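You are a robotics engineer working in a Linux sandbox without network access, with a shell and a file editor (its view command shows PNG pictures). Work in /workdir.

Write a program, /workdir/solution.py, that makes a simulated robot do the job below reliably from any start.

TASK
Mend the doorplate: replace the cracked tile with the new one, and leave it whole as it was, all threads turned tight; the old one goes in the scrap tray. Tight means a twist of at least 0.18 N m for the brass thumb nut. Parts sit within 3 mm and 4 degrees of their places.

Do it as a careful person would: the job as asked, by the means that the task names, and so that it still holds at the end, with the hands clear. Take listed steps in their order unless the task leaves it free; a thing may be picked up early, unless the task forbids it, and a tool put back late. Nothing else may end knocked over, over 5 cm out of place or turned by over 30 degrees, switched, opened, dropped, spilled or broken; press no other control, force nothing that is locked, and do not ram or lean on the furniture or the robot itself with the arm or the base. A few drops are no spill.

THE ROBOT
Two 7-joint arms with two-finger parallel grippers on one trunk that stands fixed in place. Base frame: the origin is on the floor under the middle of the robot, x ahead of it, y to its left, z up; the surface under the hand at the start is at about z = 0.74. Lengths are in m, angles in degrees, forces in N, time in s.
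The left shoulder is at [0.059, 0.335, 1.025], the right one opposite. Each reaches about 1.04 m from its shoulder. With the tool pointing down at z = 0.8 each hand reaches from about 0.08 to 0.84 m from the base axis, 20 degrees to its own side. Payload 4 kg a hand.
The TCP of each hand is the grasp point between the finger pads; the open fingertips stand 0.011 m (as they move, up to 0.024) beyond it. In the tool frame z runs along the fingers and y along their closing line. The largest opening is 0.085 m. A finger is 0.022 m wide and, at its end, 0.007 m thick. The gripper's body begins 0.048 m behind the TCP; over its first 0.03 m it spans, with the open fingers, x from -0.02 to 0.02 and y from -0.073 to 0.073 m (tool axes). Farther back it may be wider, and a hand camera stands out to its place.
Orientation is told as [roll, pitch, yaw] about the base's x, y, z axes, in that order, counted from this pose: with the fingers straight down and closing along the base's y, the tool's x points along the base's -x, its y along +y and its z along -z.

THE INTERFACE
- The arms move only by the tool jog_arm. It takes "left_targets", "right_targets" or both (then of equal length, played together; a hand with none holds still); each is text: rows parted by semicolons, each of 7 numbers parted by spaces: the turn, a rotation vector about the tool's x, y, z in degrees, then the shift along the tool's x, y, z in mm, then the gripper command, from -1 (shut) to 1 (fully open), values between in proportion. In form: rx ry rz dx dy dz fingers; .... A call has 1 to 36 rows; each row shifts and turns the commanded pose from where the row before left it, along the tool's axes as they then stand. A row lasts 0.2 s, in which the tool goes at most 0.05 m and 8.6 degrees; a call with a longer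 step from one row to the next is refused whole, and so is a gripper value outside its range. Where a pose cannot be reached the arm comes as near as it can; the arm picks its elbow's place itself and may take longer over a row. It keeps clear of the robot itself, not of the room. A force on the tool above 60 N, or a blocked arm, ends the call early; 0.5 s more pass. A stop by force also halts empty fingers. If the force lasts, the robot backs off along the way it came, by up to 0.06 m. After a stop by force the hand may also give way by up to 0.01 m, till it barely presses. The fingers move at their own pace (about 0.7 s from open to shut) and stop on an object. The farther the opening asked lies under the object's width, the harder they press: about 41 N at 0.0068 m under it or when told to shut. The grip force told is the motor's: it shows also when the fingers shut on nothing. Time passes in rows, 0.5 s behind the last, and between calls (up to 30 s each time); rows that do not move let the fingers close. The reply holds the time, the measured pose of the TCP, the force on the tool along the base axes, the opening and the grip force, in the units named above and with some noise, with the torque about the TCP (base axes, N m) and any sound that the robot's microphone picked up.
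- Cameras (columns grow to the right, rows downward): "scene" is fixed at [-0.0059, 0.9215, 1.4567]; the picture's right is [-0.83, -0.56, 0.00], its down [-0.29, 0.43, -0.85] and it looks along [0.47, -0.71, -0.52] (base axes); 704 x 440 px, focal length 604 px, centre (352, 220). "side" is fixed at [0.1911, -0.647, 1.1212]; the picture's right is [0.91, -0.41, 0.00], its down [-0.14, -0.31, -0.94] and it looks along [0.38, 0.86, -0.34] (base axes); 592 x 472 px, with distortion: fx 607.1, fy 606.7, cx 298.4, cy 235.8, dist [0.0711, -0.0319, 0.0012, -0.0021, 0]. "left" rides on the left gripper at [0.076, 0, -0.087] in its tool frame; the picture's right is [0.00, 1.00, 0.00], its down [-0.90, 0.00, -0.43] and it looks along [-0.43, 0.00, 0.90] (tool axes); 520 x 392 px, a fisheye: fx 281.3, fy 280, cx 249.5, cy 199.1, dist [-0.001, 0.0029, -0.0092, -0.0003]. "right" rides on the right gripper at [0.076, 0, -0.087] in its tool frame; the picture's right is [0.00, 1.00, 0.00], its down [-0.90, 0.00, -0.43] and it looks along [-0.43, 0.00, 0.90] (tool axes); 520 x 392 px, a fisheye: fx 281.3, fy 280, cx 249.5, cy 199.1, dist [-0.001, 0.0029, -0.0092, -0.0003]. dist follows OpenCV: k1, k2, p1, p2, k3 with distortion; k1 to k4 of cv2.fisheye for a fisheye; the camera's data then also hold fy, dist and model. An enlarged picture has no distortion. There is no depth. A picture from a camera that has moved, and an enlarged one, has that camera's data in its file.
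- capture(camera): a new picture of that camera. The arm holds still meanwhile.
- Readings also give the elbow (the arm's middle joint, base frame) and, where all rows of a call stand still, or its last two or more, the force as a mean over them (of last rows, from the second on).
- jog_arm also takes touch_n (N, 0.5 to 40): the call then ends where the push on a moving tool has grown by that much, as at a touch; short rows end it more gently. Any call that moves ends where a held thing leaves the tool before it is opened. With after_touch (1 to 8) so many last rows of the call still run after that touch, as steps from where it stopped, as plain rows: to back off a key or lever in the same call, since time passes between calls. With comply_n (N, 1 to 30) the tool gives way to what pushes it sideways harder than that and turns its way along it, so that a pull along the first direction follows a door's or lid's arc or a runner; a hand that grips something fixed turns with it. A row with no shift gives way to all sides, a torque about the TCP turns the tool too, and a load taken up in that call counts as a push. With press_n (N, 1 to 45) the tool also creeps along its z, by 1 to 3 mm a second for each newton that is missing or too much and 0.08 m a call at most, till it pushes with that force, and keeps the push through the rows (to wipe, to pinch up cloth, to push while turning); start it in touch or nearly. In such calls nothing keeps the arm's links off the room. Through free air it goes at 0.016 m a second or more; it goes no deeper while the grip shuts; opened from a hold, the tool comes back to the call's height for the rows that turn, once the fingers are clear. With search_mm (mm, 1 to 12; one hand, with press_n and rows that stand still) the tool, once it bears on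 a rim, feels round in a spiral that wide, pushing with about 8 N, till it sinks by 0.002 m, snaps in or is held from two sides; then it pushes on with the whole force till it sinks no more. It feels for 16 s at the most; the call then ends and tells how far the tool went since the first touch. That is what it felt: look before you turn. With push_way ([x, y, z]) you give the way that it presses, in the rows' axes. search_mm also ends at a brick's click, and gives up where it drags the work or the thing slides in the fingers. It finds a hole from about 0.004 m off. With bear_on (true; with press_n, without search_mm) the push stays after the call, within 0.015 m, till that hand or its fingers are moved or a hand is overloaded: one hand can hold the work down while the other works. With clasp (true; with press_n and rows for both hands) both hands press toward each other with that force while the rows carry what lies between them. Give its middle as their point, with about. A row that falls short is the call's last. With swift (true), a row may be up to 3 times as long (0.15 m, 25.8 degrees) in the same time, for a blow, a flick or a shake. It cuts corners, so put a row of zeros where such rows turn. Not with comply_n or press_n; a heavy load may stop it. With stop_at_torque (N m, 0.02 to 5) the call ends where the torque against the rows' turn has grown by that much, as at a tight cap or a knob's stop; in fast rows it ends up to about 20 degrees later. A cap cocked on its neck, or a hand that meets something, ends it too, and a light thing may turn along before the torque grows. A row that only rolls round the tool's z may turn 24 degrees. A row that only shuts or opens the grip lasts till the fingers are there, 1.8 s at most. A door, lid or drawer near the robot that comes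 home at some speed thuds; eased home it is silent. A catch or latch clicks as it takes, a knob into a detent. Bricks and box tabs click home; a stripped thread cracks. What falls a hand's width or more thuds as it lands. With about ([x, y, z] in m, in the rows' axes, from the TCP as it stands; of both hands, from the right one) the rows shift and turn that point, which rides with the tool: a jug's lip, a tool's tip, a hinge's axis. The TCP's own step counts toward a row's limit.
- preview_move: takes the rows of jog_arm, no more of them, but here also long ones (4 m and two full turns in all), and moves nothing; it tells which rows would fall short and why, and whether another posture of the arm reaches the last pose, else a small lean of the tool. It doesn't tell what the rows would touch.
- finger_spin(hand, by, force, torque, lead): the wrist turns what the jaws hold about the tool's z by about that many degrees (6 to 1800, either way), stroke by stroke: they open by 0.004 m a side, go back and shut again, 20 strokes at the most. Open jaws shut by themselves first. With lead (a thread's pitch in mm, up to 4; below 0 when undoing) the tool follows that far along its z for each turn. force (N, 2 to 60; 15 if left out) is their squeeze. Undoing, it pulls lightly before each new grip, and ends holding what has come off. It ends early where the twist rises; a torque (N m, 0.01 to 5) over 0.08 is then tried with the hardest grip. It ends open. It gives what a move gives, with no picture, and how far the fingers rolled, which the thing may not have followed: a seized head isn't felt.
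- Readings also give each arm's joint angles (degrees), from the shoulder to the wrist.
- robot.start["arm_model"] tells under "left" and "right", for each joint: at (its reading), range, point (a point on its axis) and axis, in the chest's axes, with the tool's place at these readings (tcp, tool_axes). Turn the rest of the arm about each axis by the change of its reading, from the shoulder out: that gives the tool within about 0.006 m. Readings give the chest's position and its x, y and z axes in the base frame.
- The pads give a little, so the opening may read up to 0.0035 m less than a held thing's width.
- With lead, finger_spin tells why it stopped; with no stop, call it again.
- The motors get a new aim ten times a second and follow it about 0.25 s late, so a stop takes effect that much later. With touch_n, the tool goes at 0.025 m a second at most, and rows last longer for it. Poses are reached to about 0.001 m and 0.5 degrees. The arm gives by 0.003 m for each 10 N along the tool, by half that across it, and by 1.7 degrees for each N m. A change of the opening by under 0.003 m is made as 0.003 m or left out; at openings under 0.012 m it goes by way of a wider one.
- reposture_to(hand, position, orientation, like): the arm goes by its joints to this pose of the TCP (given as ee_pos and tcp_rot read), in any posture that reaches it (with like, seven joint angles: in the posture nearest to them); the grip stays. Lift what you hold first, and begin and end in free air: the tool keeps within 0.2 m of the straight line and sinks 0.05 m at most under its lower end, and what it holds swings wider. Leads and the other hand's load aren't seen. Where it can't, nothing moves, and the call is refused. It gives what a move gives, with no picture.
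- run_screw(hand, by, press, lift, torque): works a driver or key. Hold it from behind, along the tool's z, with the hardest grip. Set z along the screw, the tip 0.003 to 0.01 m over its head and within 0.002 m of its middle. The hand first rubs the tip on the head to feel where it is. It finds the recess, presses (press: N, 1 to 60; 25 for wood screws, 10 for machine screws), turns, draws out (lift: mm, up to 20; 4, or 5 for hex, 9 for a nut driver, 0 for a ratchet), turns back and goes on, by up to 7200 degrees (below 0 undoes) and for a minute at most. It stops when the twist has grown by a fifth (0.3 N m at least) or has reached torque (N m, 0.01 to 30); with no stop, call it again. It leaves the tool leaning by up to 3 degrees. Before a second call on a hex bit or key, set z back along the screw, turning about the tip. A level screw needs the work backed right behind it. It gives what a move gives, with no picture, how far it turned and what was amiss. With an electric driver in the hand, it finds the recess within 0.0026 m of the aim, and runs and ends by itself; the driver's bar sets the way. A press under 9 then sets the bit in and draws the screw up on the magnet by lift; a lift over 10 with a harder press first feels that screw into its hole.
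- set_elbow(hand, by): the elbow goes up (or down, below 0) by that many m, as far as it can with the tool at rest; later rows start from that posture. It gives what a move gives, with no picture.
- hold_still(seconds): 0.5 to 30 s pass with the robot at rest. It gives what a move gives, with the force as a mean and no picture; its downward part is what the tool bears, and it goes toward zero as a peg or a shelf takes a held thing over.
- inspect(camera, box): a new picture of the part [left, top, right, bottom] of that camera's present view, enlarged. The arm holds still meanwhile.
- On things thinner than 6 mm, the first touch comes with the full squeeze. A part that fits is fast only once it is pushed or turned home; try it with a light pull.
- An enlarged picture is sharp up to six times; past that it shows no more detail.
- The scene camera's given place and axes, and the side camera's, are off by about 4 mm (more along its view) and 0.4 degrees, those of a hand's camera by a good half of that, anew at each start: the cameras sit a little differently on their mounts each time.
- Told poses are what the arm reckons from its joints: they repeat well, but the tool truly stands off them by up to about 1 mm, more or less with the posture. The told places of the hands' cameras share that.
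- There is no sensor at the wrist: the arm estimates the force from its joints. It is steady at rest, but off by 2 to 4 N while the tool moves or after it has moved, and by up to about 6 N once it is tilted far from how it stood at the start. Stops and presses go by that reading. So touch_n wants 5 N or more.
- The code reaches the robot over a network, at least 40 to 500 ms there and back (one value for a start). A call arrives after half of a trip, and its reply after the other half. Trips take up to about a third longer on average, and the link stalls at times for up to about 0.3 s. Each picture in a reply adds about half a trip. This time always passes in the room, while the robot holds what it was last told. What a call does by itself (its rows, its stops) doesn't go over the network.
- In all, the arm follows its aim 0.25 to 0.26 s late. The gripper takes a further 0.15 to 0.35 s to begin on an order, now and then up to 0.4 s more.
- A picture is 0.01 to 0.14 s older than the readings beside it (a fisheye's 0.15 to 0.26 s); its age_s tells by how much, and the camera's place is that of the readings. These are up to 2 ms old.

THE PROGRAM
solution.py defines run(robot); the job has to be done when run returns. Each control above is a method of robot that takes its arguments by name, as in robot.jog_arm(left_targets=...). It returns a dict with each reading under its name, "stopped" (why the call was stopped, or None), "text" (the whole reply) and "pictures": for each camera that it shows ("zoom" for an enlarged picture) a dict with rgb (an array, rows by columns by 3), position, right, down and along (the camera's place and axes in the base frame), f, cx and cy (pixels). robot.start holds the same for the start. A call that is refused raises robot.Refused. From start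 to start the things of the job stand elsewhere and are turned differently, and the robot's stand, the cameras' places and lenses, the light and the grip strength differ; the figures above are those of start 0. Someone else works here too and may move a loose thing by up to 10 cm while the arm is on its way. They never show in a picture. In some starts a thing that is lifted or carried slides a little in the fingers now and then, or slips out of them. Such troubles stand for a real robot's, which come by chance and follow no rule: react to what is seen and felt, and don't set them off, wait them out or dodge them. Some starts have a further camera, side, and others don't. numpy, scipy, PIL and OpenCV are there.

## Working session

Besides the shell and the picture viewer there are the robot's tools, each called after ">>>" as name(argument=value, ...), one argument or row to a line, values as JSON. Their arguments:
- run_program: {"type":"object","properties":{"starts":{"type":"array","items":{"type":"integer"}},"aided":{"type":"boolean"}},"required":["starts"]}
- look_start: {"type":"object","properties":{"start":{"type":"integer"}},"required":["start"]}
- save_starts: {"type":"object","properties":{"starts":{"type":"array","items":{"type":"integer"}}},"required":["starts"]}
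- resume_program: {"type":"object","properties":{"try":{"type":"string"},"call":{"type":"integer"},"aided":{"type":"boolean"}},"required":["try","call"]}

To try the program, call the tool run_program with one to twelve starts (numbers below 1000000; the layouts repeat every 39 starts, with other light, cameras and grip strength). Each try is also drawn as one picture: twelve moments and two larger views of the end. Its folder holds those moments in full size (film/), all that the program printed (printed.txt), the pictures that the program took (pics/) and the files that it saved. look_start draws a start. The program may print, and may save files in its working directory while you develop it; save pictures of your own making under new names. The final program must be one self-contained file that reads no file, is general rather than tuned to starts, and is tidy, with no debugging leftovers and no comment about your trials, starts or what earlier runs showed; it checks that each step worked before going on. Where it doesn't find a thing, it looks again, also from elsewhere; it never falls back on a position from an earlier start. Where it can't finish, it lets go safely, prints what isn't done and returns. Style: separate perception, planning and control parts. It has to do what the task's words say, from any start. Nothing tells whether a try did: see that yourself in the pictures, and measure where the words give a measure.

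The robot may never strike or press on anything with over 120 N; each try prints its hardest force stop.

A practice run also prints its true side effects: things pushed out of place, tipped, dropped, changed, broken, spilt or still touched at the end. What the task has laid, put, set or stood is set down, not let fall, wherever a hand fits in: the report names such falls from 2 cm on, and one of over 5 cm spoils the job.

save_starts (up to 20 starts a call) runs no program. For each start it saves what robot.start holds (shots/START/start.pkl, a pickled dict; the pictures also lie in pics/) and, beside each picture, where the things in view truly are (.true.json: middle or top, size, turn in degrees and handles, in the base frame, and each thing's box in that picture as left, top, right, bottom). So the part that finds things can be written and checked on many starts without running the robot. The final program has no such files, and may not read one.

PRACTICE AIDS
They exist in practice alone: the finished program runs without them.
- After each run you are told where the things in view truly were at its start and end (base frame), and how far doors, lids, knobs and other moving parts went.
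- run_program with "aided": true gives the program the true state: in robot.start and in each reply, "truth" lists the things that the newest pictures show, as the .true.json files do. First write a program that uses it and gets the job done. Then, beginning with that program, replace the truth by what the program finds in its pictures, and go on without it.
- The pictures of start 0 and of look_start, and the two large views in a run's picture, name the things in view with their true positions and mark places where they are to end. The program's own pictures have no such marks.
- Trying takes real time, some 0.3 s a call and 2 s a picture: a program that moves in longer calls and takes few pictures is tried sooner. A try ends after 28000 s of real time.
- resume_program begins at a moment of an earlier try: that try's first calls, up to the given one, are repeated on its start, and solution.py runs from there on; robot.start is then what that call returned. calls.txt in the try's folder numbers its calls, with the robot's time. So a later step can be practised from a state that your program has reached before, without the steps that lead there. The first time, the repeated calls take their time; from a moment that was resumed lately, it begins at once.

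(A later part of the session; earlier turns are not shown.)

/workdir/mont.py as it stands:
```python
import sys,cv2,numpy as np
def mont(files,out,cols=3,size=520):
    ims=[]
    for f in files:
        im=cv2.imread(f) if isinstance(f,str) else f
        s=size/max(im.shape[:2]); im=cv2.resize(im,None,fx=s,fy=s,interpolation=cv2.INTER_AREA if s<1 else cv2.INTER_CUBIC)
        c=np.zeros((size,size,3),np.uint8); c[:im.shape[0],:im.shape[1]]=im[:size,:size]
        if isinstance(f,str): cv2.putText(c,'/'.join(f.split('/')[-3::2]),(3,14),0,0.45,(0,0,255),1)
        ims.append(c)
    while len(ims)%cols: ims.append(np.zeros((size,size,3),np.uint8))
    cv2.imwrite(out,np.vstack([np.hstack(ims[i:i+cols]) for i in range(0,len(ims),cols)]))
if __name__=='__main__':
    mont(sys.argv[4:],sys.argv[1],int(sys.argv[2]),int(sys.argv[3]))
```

```bash
cd /workdir; sed -n '/== doing up the right/,$p' runs/016_start17/log.txt | cut -c1-170 | head -70
```

```text
 599.0 c304 == doing up the right nut [541.3  39.  739.5] y-133.6 t[0. 0.]
 603.7 c309       fit thumb nut 0.85/1.00 [416.   40.  740.7] y136.2 t[-0.4 -0.1] d[0.3 0.1 0.5]
 603.7 c309       fit thumb nut 0.86/1.00 [416.   40.  740.7] y136.2 t[-0.4 -0.1] d[-0.7  0.1  0.5]
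 608.1 c311   feel right short -0.0 xy[-0.4  0.3] F[-0.1 -0.6  2. ] w41.2 
 610.1 c312   shut thumb nut w24.0 f38 [415.5  40.3 770.8] y-43.7 t[0.1 0.2]
 612.6 c313    stopped: stopped in row 9 (right hand): the held thing left the tool; the commanded pose is now the measured one
 619.0 c320       fit thumb nut 0.04/1.00 [411.4  40.7 738.6] y136.3 t[ 0.6 -3.8] d[-4.5  0.4 -0.9]
 619.0 c320       fit thumb nut 0.10/1.00 [405.4  29.2 739.6] y136.3 t[ 0.3 -2.1] d[ 0.5 -1.1  0.1]
 619.0 c320     MEASURE FAILED thumb nut
 621.5 c323       match thumb nut r0.20 0.43[396.9  20.3] 0.40[529.9  37.3] 0.32[484.9  -9.7]
 621.5 c323       match thumb nut r0.20 0.47[ 289.9 -110.7] 0.40[518.9  38.3] 0.37[393.9  21.3]
 621.5 c323       match thumb nut r0.20 0.48[292.9 -97.7] 0.39[503.9  39.3] 0.32[466.9  -3.7]
 622.8 c325       fit thumb nut 0.08/1.00 [292.2 -96.3 776.7] y0.1 t[-3.5  5.1] d[-0.7  1.4  4.2]
 622.8 c325       fit thumb nut 0.13/1.00 [ 296.2 -100.4  774.3] y-0.2 t[-5.4 -5.2] d[ 2.3 -1.7  1.8]
 622.8 c325       fit thumb nut 0.19/1.00 [ 290.8 -112.1  772.6] y0.0 t[-6.2 -6.4] d[ 1.9 -1.4  0. ]
 622.8 c325     MEASURE FAILED thumb nut
 624.0 c327       fit thumb nut 0.09/1.00 [ 289.1 -110.5  755.4] y-0.0 t[2.  2.9] d[-0.8  0.3 -0.1]
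 624.0 c327       fit thumb nut 0.11/1.00 [ 290.8 -110.7  755.7] y0.0 t[1.3 1.9] d[-0.1  0.1  0.1]
 624.0 c327       fit thumb nut 0.20/1.00 [ 289.9 -124.7  754.8] y0.0 t[0.3 5.9] d[-1.1 -1.  -0.7]
 624.0 c327     MEASURE FAILED thumb nut
 625.1 c329       fit thumb nut 0.34/1.00 [396.   20.1 749.7] y4.8 t[-6.1 -0.7] d[-0.9 -0.2  7.2]
 625.1 c329       fit thumb nut 0.35/1.00 [396.8  18.  743.8] y0.2 t[-16.2   2. ] d[-2.1 -3.2  1.3]
 625.1 c329       fit thumb nut 0.18/1.00 [396.1  32.9 740.6] y-0.2 t[-4.4  0.3] d[-0.9 -1.3 -1.9]
 625.1 c329     MEASURE FAILED thumb nut
 626.3 c331       fit thumb nut 0.22/1.00 [528.   41.1 745.6] y-2.2 t[ 9.7 -3.8] d[-1.9  3.9  3.1]
 626.3 c331       fit thumb nut 0.24/1.00 [530.9  40.3 741.4] y0.0 t[0.1 4.3] d[-1.1  1.  -1.2]
 626.3 c331       fit thumb nut 0.14/1.00 [521.2  30.6 743.4] y-0.1 t[-3.6  0.6] d[-0.8  1.3  0.9]
 626.3 c331     MEASURE FAILED thumb nut
 631.2 c334       match thumb nut r0.20 0.64[399.9  22.3] 0.46[501.9 -41.7] 0.45[491.9 -54.7]
 631.2 c334       match thumb nut r0.20 0.52[402.9  25.3] 0.47[461.9 -19.7] 0.47[498.9 -32.7]
 631.2 c334       match thumb nut r0.20 0.49[494.9 -22.7] 0.48[462.9 -10.7] 0.45[515.9  42.3]
 632.5 c336       fit thumb nut 0.35/1.00 [403.2  25.5 745.6] y2.5 t[ 8.2 -6.5] d[3.2 3.3 3. ]
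 632.5 c336       fit thumb nut 0.36/1.00 [403.6  25.  745.3] y2.4 t[ 6.6 -8.8] d[3.7 3.7 2.8]
 632.5 c336       fit thumb nut 0.16/1.00 [392.1  30.8 745.8] y-0.4 t[ 1.3 -3.2] d[2.1 0.5 3.3]
 632.5 c336     MEASURE FAILED thumb nut
 633.7 c338       fit thumb nut 0.47/1.00 [407.7  28.7 755.2] y0.1 t[ 13.2 -16.4] d[ 4.8  3.4 -0.3]
 633.7 c338       fit thumb nut 0.26/1.00 [404.4  26.5 757.9] y-0.2 t[ 4.7 -5.2] d[2.5 3.3 2.4]
 633.7 c338       fit thumb nut 0.16/1.00 [393.9  33.5 751.5] y-2.0 t[ 6.7 -5.7] d[ 1.   1.2 -4. ]
 633.7 c338     MEASURE FAILED thumb nut
 634.8 c340       fit thumb nut 0.11/1.00 [494.6 -19.7 777.4] y-2.3 t[-8.5 -4.4] d[-0.3  3.   4.9]
 634.8 c340       fit thumb nut 0.10/1.00 [495.5 -22.  771.9] y0.0 t[-3.3  0.9] d[ 0.5  1.8 -0.6]
 634.8 c340       fit thumb nut 0.13/1.00 [501.3 -14.1 771.7] y-0.0 t[5.2 9.4] d[-2.6  0.6 -0.8]
 634.8 c340     MEASURE FAILED thumb nut
 636.0 c342       fit thumb nut 0.15/1.00 [465.8  -6.9 776.5] y1.9 t[-2.3 -6.3] d[2.8 3.8 3.9]
 636.0 c342       fit thumb nut 0.12/1.00 [465.6  -8.4 774.6] y0.6 t[-2.5 -3.6] d[1.7 2.3 2.1]
 636.0 c342       fit thumb nut 0.03/1.00 [472.5  -0.7 772.2] y-0.1 t[-0.6 -0.1] d[-0.4  1.  -0.3]
 636.0 c342     MEASURE FAILED thumb nut
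 640.9 c345       match thumb nut r0.20 0.50[491.9 -42.7] 0.43[524.9  46.3] 0.43[398.9  19.3]
 640.9 c345       match thumb nut r0.20 0.51[489.9 -42.7] 0.42[519.9  42.3] 0.42[463.9 -17.7]
 640.9 c345       match thumb nut r0.20 0.81[603.9 106.3] 0.49[484.9 -39.7] 0.44[493.9 -29.7]
 642.2 c347       fit thumb nut 0.09/1.00 [489.1 -43.3 755.6] y0.0 t[-5.   3.4] d[-0.8 -0.5  0.1]
 642.2 c347       fit thumb nut 0.11/1.00 [489.  -40.3 756.5] y-0.0 t[-0.4 -1.6] d[-0.9  0.4  1. ]
 642.2 c347       fit thumb nut 0.11/1.00 [499.4 -29.3 756.3] y-0.0 t[-1.5  0.3] d[1.4 1.5 0.8]
 642.2 c347     MEASURE FAILED thumb nut
 643.3 c349       fit thumb nut 0.10/1.00 [492.  -41.7 742.2] y0.0 t[1.4 0.7] d[ 0.1  1.  -0.4]
 643.3 c349       fit thumb nut 0.11/1.00 [492.1 -42.  744.5] y-0.0 t[-1.4 -2.4] d[-0.8  0.7  2. ]
 643.3 c349       fit thumb nut 0.04/1.00 [501.2 -32.3 742.7] y0.0 t[-0.  0.] d[0.3 0.5 0.1]
 643.3 c349     MEASURE FAILED thumb nut
 644.5 c351       fit thumb nut 0.13/1.00 [485.2 -38.  769.8] y0.1 t[3.5 1.7] d[ 0.3  1.7 -2.8]
 644.5 c351       fit thumb nut 0.13/1.00 [485.  -37.9 770.1] y0.1 t[3.6 2.5] d[-1.   0.8 -2.4]
 644.5 c351       fit thumb nut 0.10/1.00 [493.6 -29.5 772.3] y0.0 t[-0.7 -0.7] d[-0.3 -0.7 -0.3]
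 644.5 c351     MEASURE FAILED thumb nut
 645.6 c353       match thumb nut r0.55 0.76[629. 127.] 0.51[493. -44.] 0.47[686. 280.]
 645.6 c353       match thumb nut r0.55 0.82[617. 118.] 0.52[490. -42.] 0.48[672. 260.]
 645.6 c353       match thumb nut r0.55 0.81[604. 106.] 0.50[655. 237.] 0.49[486. -40.]
 648.1 c355       fit thumb nut 0.45/1.00 [628.  127.1 746.2] y-2.6 t[ 5.5 -5.7] d[-1.   0.1  3.6]
 648.1 c355       fit thumb nut 0.46/1.00 [627.1 127.8 746.3] y1.8 t[ 6.2 -4.5] d[-0.9 -0.2  3.8]
 648.1 c355       fit thumb nut 0.10/1.00 [639.5 133.3 741.7] y-0.0 t[-3.6  3.3] d[ 0.5 -0.7 -0.9]
 648.1 c355     MEASURE FAILED thumb nut
 649.2 c357       fit thumb nut 0.07/1.00 [488.6 -42.2 753.4] y0.3 t[-1.7  6.6] d[-1.4 -0.2 -2.2]
```

```bash
cd /workdir && sed -n '/== fitting the new tile/,/== doing up the left/p' runs/016_start1/log.txt | cut -c1-170
```

```text
 454.9 c220 == fitting the new tile [ 639.4 -135.9  739.3] y-25.7 t[0. 0.]
 454.9 c220     grasp right skew 10 [ 5.1  0.  25.7] y0.0 t[-0. 40.]
 454.9 c220     grasp right skew 10 [ 5.1  0.  25.7] y0.0 t[-0. 40.]
 470.9 c230       fit new tile 1.00/1.00 [ 933.5 -142.4  747.6] y155.2 t[-0.1  0.2] d[-2.2 -1.5 -0.8]
 479.8 c236   feel right short 0.2 xy[ 0.3 -0.2] F[-1.9 -1.5 -0.7] w72.0 
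 484.6 c240     grasp right skew 10 [ 5.1  0.  25.7] y0.0 t[-0. 40.]
 484.6 c240     grasp right skew 10 [ 5.1  0.  25.7] y0.0 t[-0. 40.]
 488.2 c244       fit new tile 1.00/1.00 [ 934.1 -143.   747.6] y156.3 t[-0.3  0.3] d[ 0.6 -0.7 -0. ]
 497.2 c250   feel right short -0.3 xy[-0.2  0. ] F[-0.9 -1.6 -1.6] w73.5 
 502.6 c254     grasp right skew 0 [ 7.1  0.  25.2] y0.0 t[-0. 45.]
 502.6 c254     grasp right skew 0 [ 7.1  0.  25.2] y0.0 t[-0. 45.]
 507.9 c260       fit new tile 1.00/1.00 [ 933.3 -143.1  747.8] y157.4 t[-0.   0.1] d[-0.8 -0.   0.2]
 517.3 c266   feel right short 0.2 xy[0.5 0.1] F[-0.8 -1.4 -1. ] w67.6 
 518.8 c267   shut new tile w50.0 f29 [ 927.1 -140.1  773.1] y157.1 t[-17.7 -41.3]
 528.2 c273       fit new tile 0.89/0.87 [411.2 138.2 793.1] y-127.2 t[ 0. -0.] d[ 0.4  0.5 -0.7]
 528.2 c273       fit new tile 0.88/0.87 [411.2 138.2 793.1] y-127.2 t[-0.1 -0. ] d[ 0.4 -1.  -0.7]
 528.2 c273   hold [ 12.8   0.  -23.8] y0.4 t[ -0.1 -44.7]
 534.5 c275   feel right short 5.7 xy[0.3 0.6] F[-2.6 -1.6  0.1] w50.0 touch
 538.2 c278   parked [410.8 137.6 739.3] y-127.2 t[-0.  0.]
 542.5 c281       fit new tile 0.98/1.00 [410.9 137.9 740. ] y-127.0 t[-0.2 -0.2] d[0.1 0.2 0.7]
 547.7 c283   feel right short 0.2 xy[-0.8 -0.4] F[ 0.2 -0.2 -1. ] w66.8 
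 549.0 c284   shut new tile w50.0 f28 [410.1 137.5 767.4] y-126.9 t[-0.5  0.1]
 556.0 c288       fit new tile 0.92/0.85 [ 637.1 -136.1  793.4] y-26.1 t[0.3 1.3] d[-1.3  0.9 -0.1]
 556.0 c288   hold [ -1.6   0.3 -27.2] y0.0 t[0.2 1.1]
 556.0 c288       fit doorplate 1.00/0.34 [ 639.4 -135.9  739.5] y-25.6 t[0. 0.] d[0.  0.  0.1]
 563.2 c295   settle [-1.2 -0.6] [-0.1 -0.1] [ 0.  -0.3] [ 0.1 -0.3] [ 0.1 -0.2] [ 0.  -0.3] yaw 0.06
 565.1 c296   feel right short 7.4 xy[ 0.3 -0.4] F[-0.3 -0.3  0.8] w50.0 touch
 569.9 c301       fit doorplate 0.89/0.66 [ 639.6 -136.   739.2] y-25.7 t[ 0. -0.] d[ 0.2 -0.  -0.1]
 569.9 c301       fit doorplate 0.89/0.66 [ 639.6 -136.   739.2] y-25.7 t[ 0. -0.] d[ 0.2 -0.  -0.1]
 571.5 c303       fit new tile 1.00/1.00 [ 640.1 -136.   752.3] y-25.5 t[ 0.2 -0.2] d[ 0.5 -0.   0.9]
 571.5 c303 == fitting the frame [ 639.6 -136.   739.3] y-25.7 t[0. 0.]
 577.7 c307       fit tile frame 0.71/1.00 [479.6  11.7 739.8] y34.8 t[ 0.1 -0.1] d[-0.1 -0.   0. ]
 577.7 c307       fit tile frame 0.71/1.00 [479.6  11.7 739.8] y34.8 t[ 0.1 -0.1] d[-0.1 -0.   0. ]
 582.9 c309   feel right short 1.7 xy[0.1 1.2] F[-0.3 -0.9  1.3] w74.3 
 590.7 c316       fit tile frame 0.00/1.00 [481.2   9.6 737.8] y35.9 t[6.9 3.7] d[ 1.5 -2.1 -2. ]
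 590.7 c316       fit tile frame 0.09/0.94 [473.4   3.9 738.1] y36.0 t[6.4 4.9] d[-1.2 -0.3 -1.7]
 590.7 c316     MEASURE FAILED tile frame
 596.0 c319       match tile frame r0.20 0.77[444.6  44.2] 0.48[404.6  14.2] 0.47[484.6  74.2]
 596.0 c319       match tile frame r0.20 0.62[449.6  39.2] 0.41[487.1  66.7] 0.40[409.6   9.2]
 596.0 c319       match tile frame r0.20 0.32[449.6  31.7] 0.20[489.6  56.7] 0.19[409.6   4.2]
 597.7 c321       fit tile frame 0.59/1.00 [445.1  44.5 739.9] y36.2 t[-0.4  0.3] d[ 0.4  0.3 -2.4]
 597.7 c321       fit tile frame 0.59/1.00 [445.1  44.5 739.9] y36.2 t[-0.4  0.3] d[ 0.4  0.3 -2.4]
 604.0 c325       fit tile frame 0.75/1.00 [444.8  43.6 739.6] y36.1 t[-0.1 -0.2] d[-0.2 -0.9 -0.3]
 604.0 c325       fit tile frame 0.75/1.00 [444.8  43.6 739.6] y36.1 t[-0.1 -0.2] d[-0.2 -0.9 -0.3]
 609.2 c327   feel right short 0.3 xy[0.4 0.7] F[-0.1 -0.4 -1.1] w74.3 
 611.0 c328   shut tile frame w58.0 f28 [445.2  44.2 761. ] y-144.1 t[0.2 0.1]
 617.2 c332       fit tile frame 0.68/0.72 [ 638.3 -135.6  792.7] y-25.5 t[0.4 0. ] d[-0.7  0.3 -0.3]
 617.2 c332       fit tile frame 0.24/0.70 [ 635.6 -134.3  792.7] y-25.5 t[0.4 0. ] d[-0.9 -0.9 -0.4]
 617.2 c332   hold [  0.7   0.  -21.3] y-179.8 t[-0.2 -0.3]
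 617.2 c332       fit doorplate 0.00/0.27 [ 639.5 -136.3  739.3] y-25.7 t[0. 0.] d[-0.2 -0.3 -0. ]
 618.8 c334       fit doorplate 0.00/0.13 [ 639.5 -136.3  739.2] y-25.6 t[0. 0.] d[-0.2 -0.4 -0.1]
 618.8 c334     MEASURE FAILED doorplate
 623.1 c337       match doorplate r0.20 0.50[ 639.6 -136. ] 0.20[ 687.1 -258.5] 0.19[ 782.1 -243.5]
 624.8 c339       fit doorplate 0.80/0.71 [ 638.9 -135.7  739.5] y154.3 t[0.  0.1] d[-0.7  0.3  0.2]
 624.8 c339       fit doorplate 0.80/0.71 [ 638.9 -135.7  739.5] y154.3 t[0.  0.1] d[-0.7  0.3  0.2]
 631.5 c344   settle [-0.7  0.2] [-0.4 -0. ] [0.1 0.1] [0.1 0.1] [-0.   0.1] yaw 0.01
 634.9 c345   feel right short 6.5 xy[0.1 0.3] F[-1.1 -0.6 -0.4] w58.0 touch
 639.8 c350       fit doorplate 0.67/0.77 [ 638.6 -135.6  739.9] y-25.6 t[-0.5  0.1] d[-0.4  0.1  0.6]
 639.8 c350       fit doorplate 0.36/0.77 [ 636.8 -134.9  739.4] y-25.7 t[-0.4  0.4] d[ 0.3 -1.7  0.1]
 641.5 c352       fit tile frame 0.59/0.93 [ 638.7 -135.3  765.2] y-25.7 t[-0.2  0.4] d[0.1 0.2 0.9]
 641.5 c352       fit tile frame 0.59/0.93 [ 638.7 -135.3  765.2] y-25.7 t[-0.2  0.4] d[0.1 0.2 0.9]
 641.5 c352 == doing up the left nut [ 638.6 -135.6  739.3] y-25.6 t[0. 0.]
```

View /workdir/runs/016_start1/film.png

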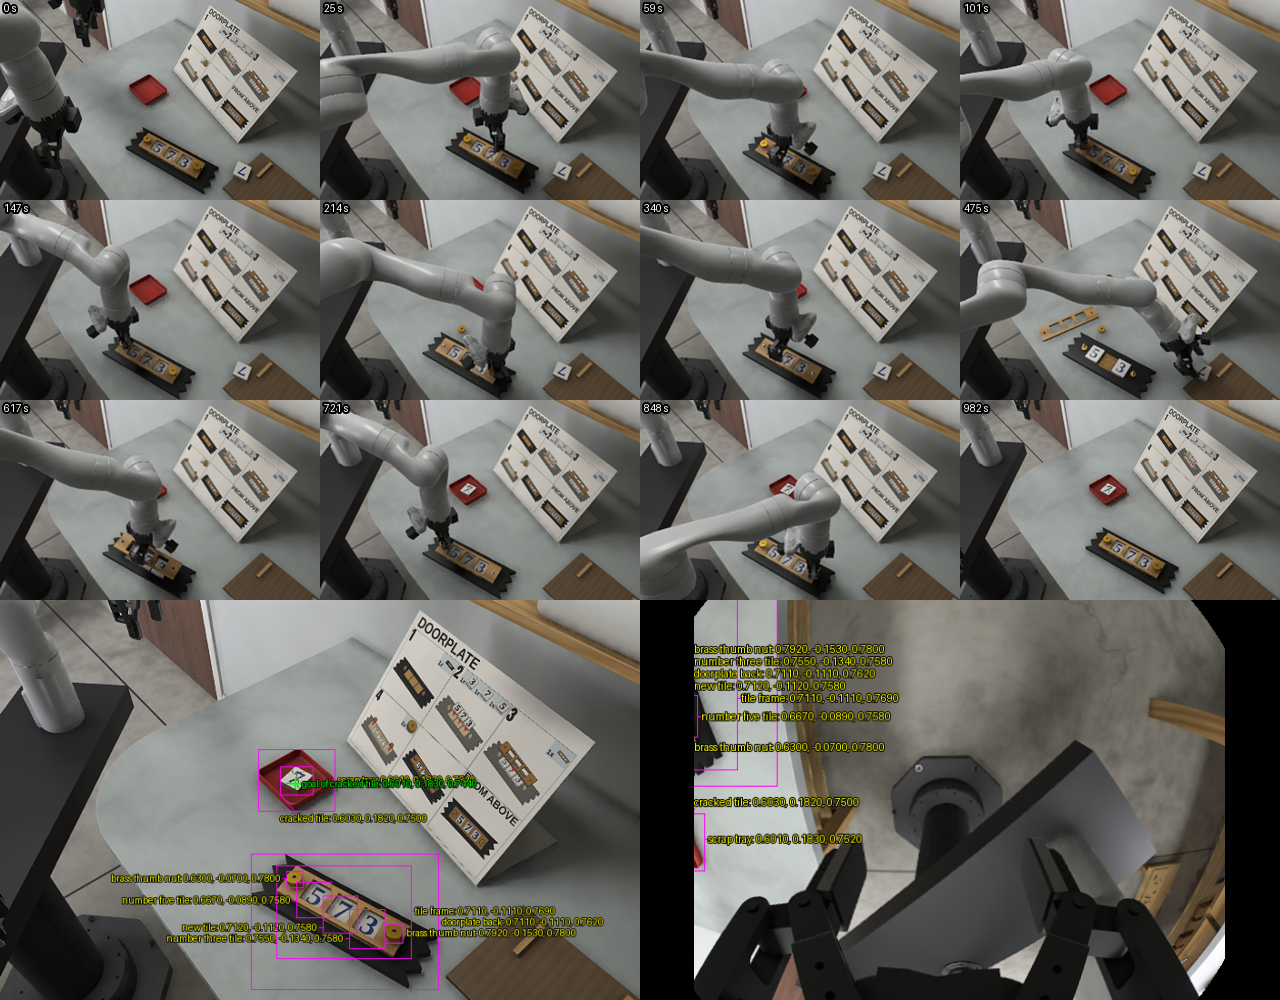

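```bash
cd /workdir && cat > dev/pix.py <<'EOF'
import sys,glob,re,os
def pics(run):
    calls=[int(l.split()[0]) for l in open(f'/workdir/runs/{run}/calls.txt') if l.split()[0].isdigit() and ('inspect' in l or 'capture' in l)]
    files=sorted((f for f in glob.glob(f'/workdir/runs/{run}/pics/*.png') if not os.path.basename(f).startswith('000_')),key=lambda f:int(os.path.basename(f).split('_')[0]))
    return dict(zip(calls,files))
if __name__=='__main__':
    p=pics(sys.argv[1]); print(' '.join(p[int(c)] for c in sys.argv[2:]))
EOF
python3 mont.py pics/m1.png 3 440 $(python3 dev/pix.py 016_start17 309 320 329 336 338 334); grep -n "met some\|feel" runs/016_start17/log.txt | tail -7; grep -n "fit thumb nut 0.[6-9]" runs/016_start17/log.txt | tail -8
```

```text
154: 481.5 c263   feel right short 6.8 xy[ 0.4 -0.1] F[-1.5  0.2  2.5] w25.6 touch
180: 608.1 c311   feel right short -0.0 xy[-0.4  0.3] F[-0.1 -0.6  2. ] w41.2 
302: 687.8 c391   feel right short 10.8 xy[0.  0.4] F[-1.2 -1.   1.4] w41.2 touch
357: 730.4 c430   feel right short 9.4 xy[ 0.6 -0.4] F[ 0.3 -0.3  2.5] w41.2 touch
398: 767.8 c461   feel right short 10.3 xy[0.1 0.6] F[-1.   1.2  0.6] w41.6 touch
447: 807.3 c496   feel right short 10.6 xy[ 0.  -0.3] F[-0.2  1.1  3.1] w41.6 touch
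657: 956.1 c635   feel right short 10.5 xy[0.7 0. ] F[-1.1 -0.4  2.6] w41.6 touch
149: 475.7 c257       fit thumb nut 0.81/0.85 [589.3  92.2 793.6] y47.2 t[ 0.9 -0.4] d[-0.7  0.5 -0.3]
174: 599.0 c304       fit thumb nut 0.75/1.00 [603.3 105.9 773.2] y-133.6 t[ 1.  -0.1] d[-0.8  1.   0.7]
175: 599.0 c304       fit thumb nut 0.75/1.00 [603.3 105.9 773.2] y-133.6 t[ 1.1 -0.1] d[0.2 0.1 0.7]
178: 603.7 c309       fit thumb nut 0.85/1.00 [416.   40.  740.7] y136.2 t[-0.4 -0.1] d[0.3 0.1 0.5]
179: 603.7 c309       fit thumb nut 0.86/1.00 [416.   40.  740.7] y136.2 t[-0.4 -0.1] d[-0.7  0.1  0.5]
354: 719.7 c428       fit thumb nut 0.72/1.00 [593.6 122.1 754.1] y2.1 t[1.6 0.5] d[ 1.6 -1.9 -1.4]
487: 836.7 c527       fit thumb nut 0.77/1.00 [589.6 131.5 741.9] y-8.0 t[2.6 1. ] d[ 1.6 -2.5 -0.6]
488: 836.7 c527       fit thumb nut 0.80/1.00 [590.  130.5 743.2] y-5.8 t[2.2 1. ] d[-0.  -0.5  0.7]
```

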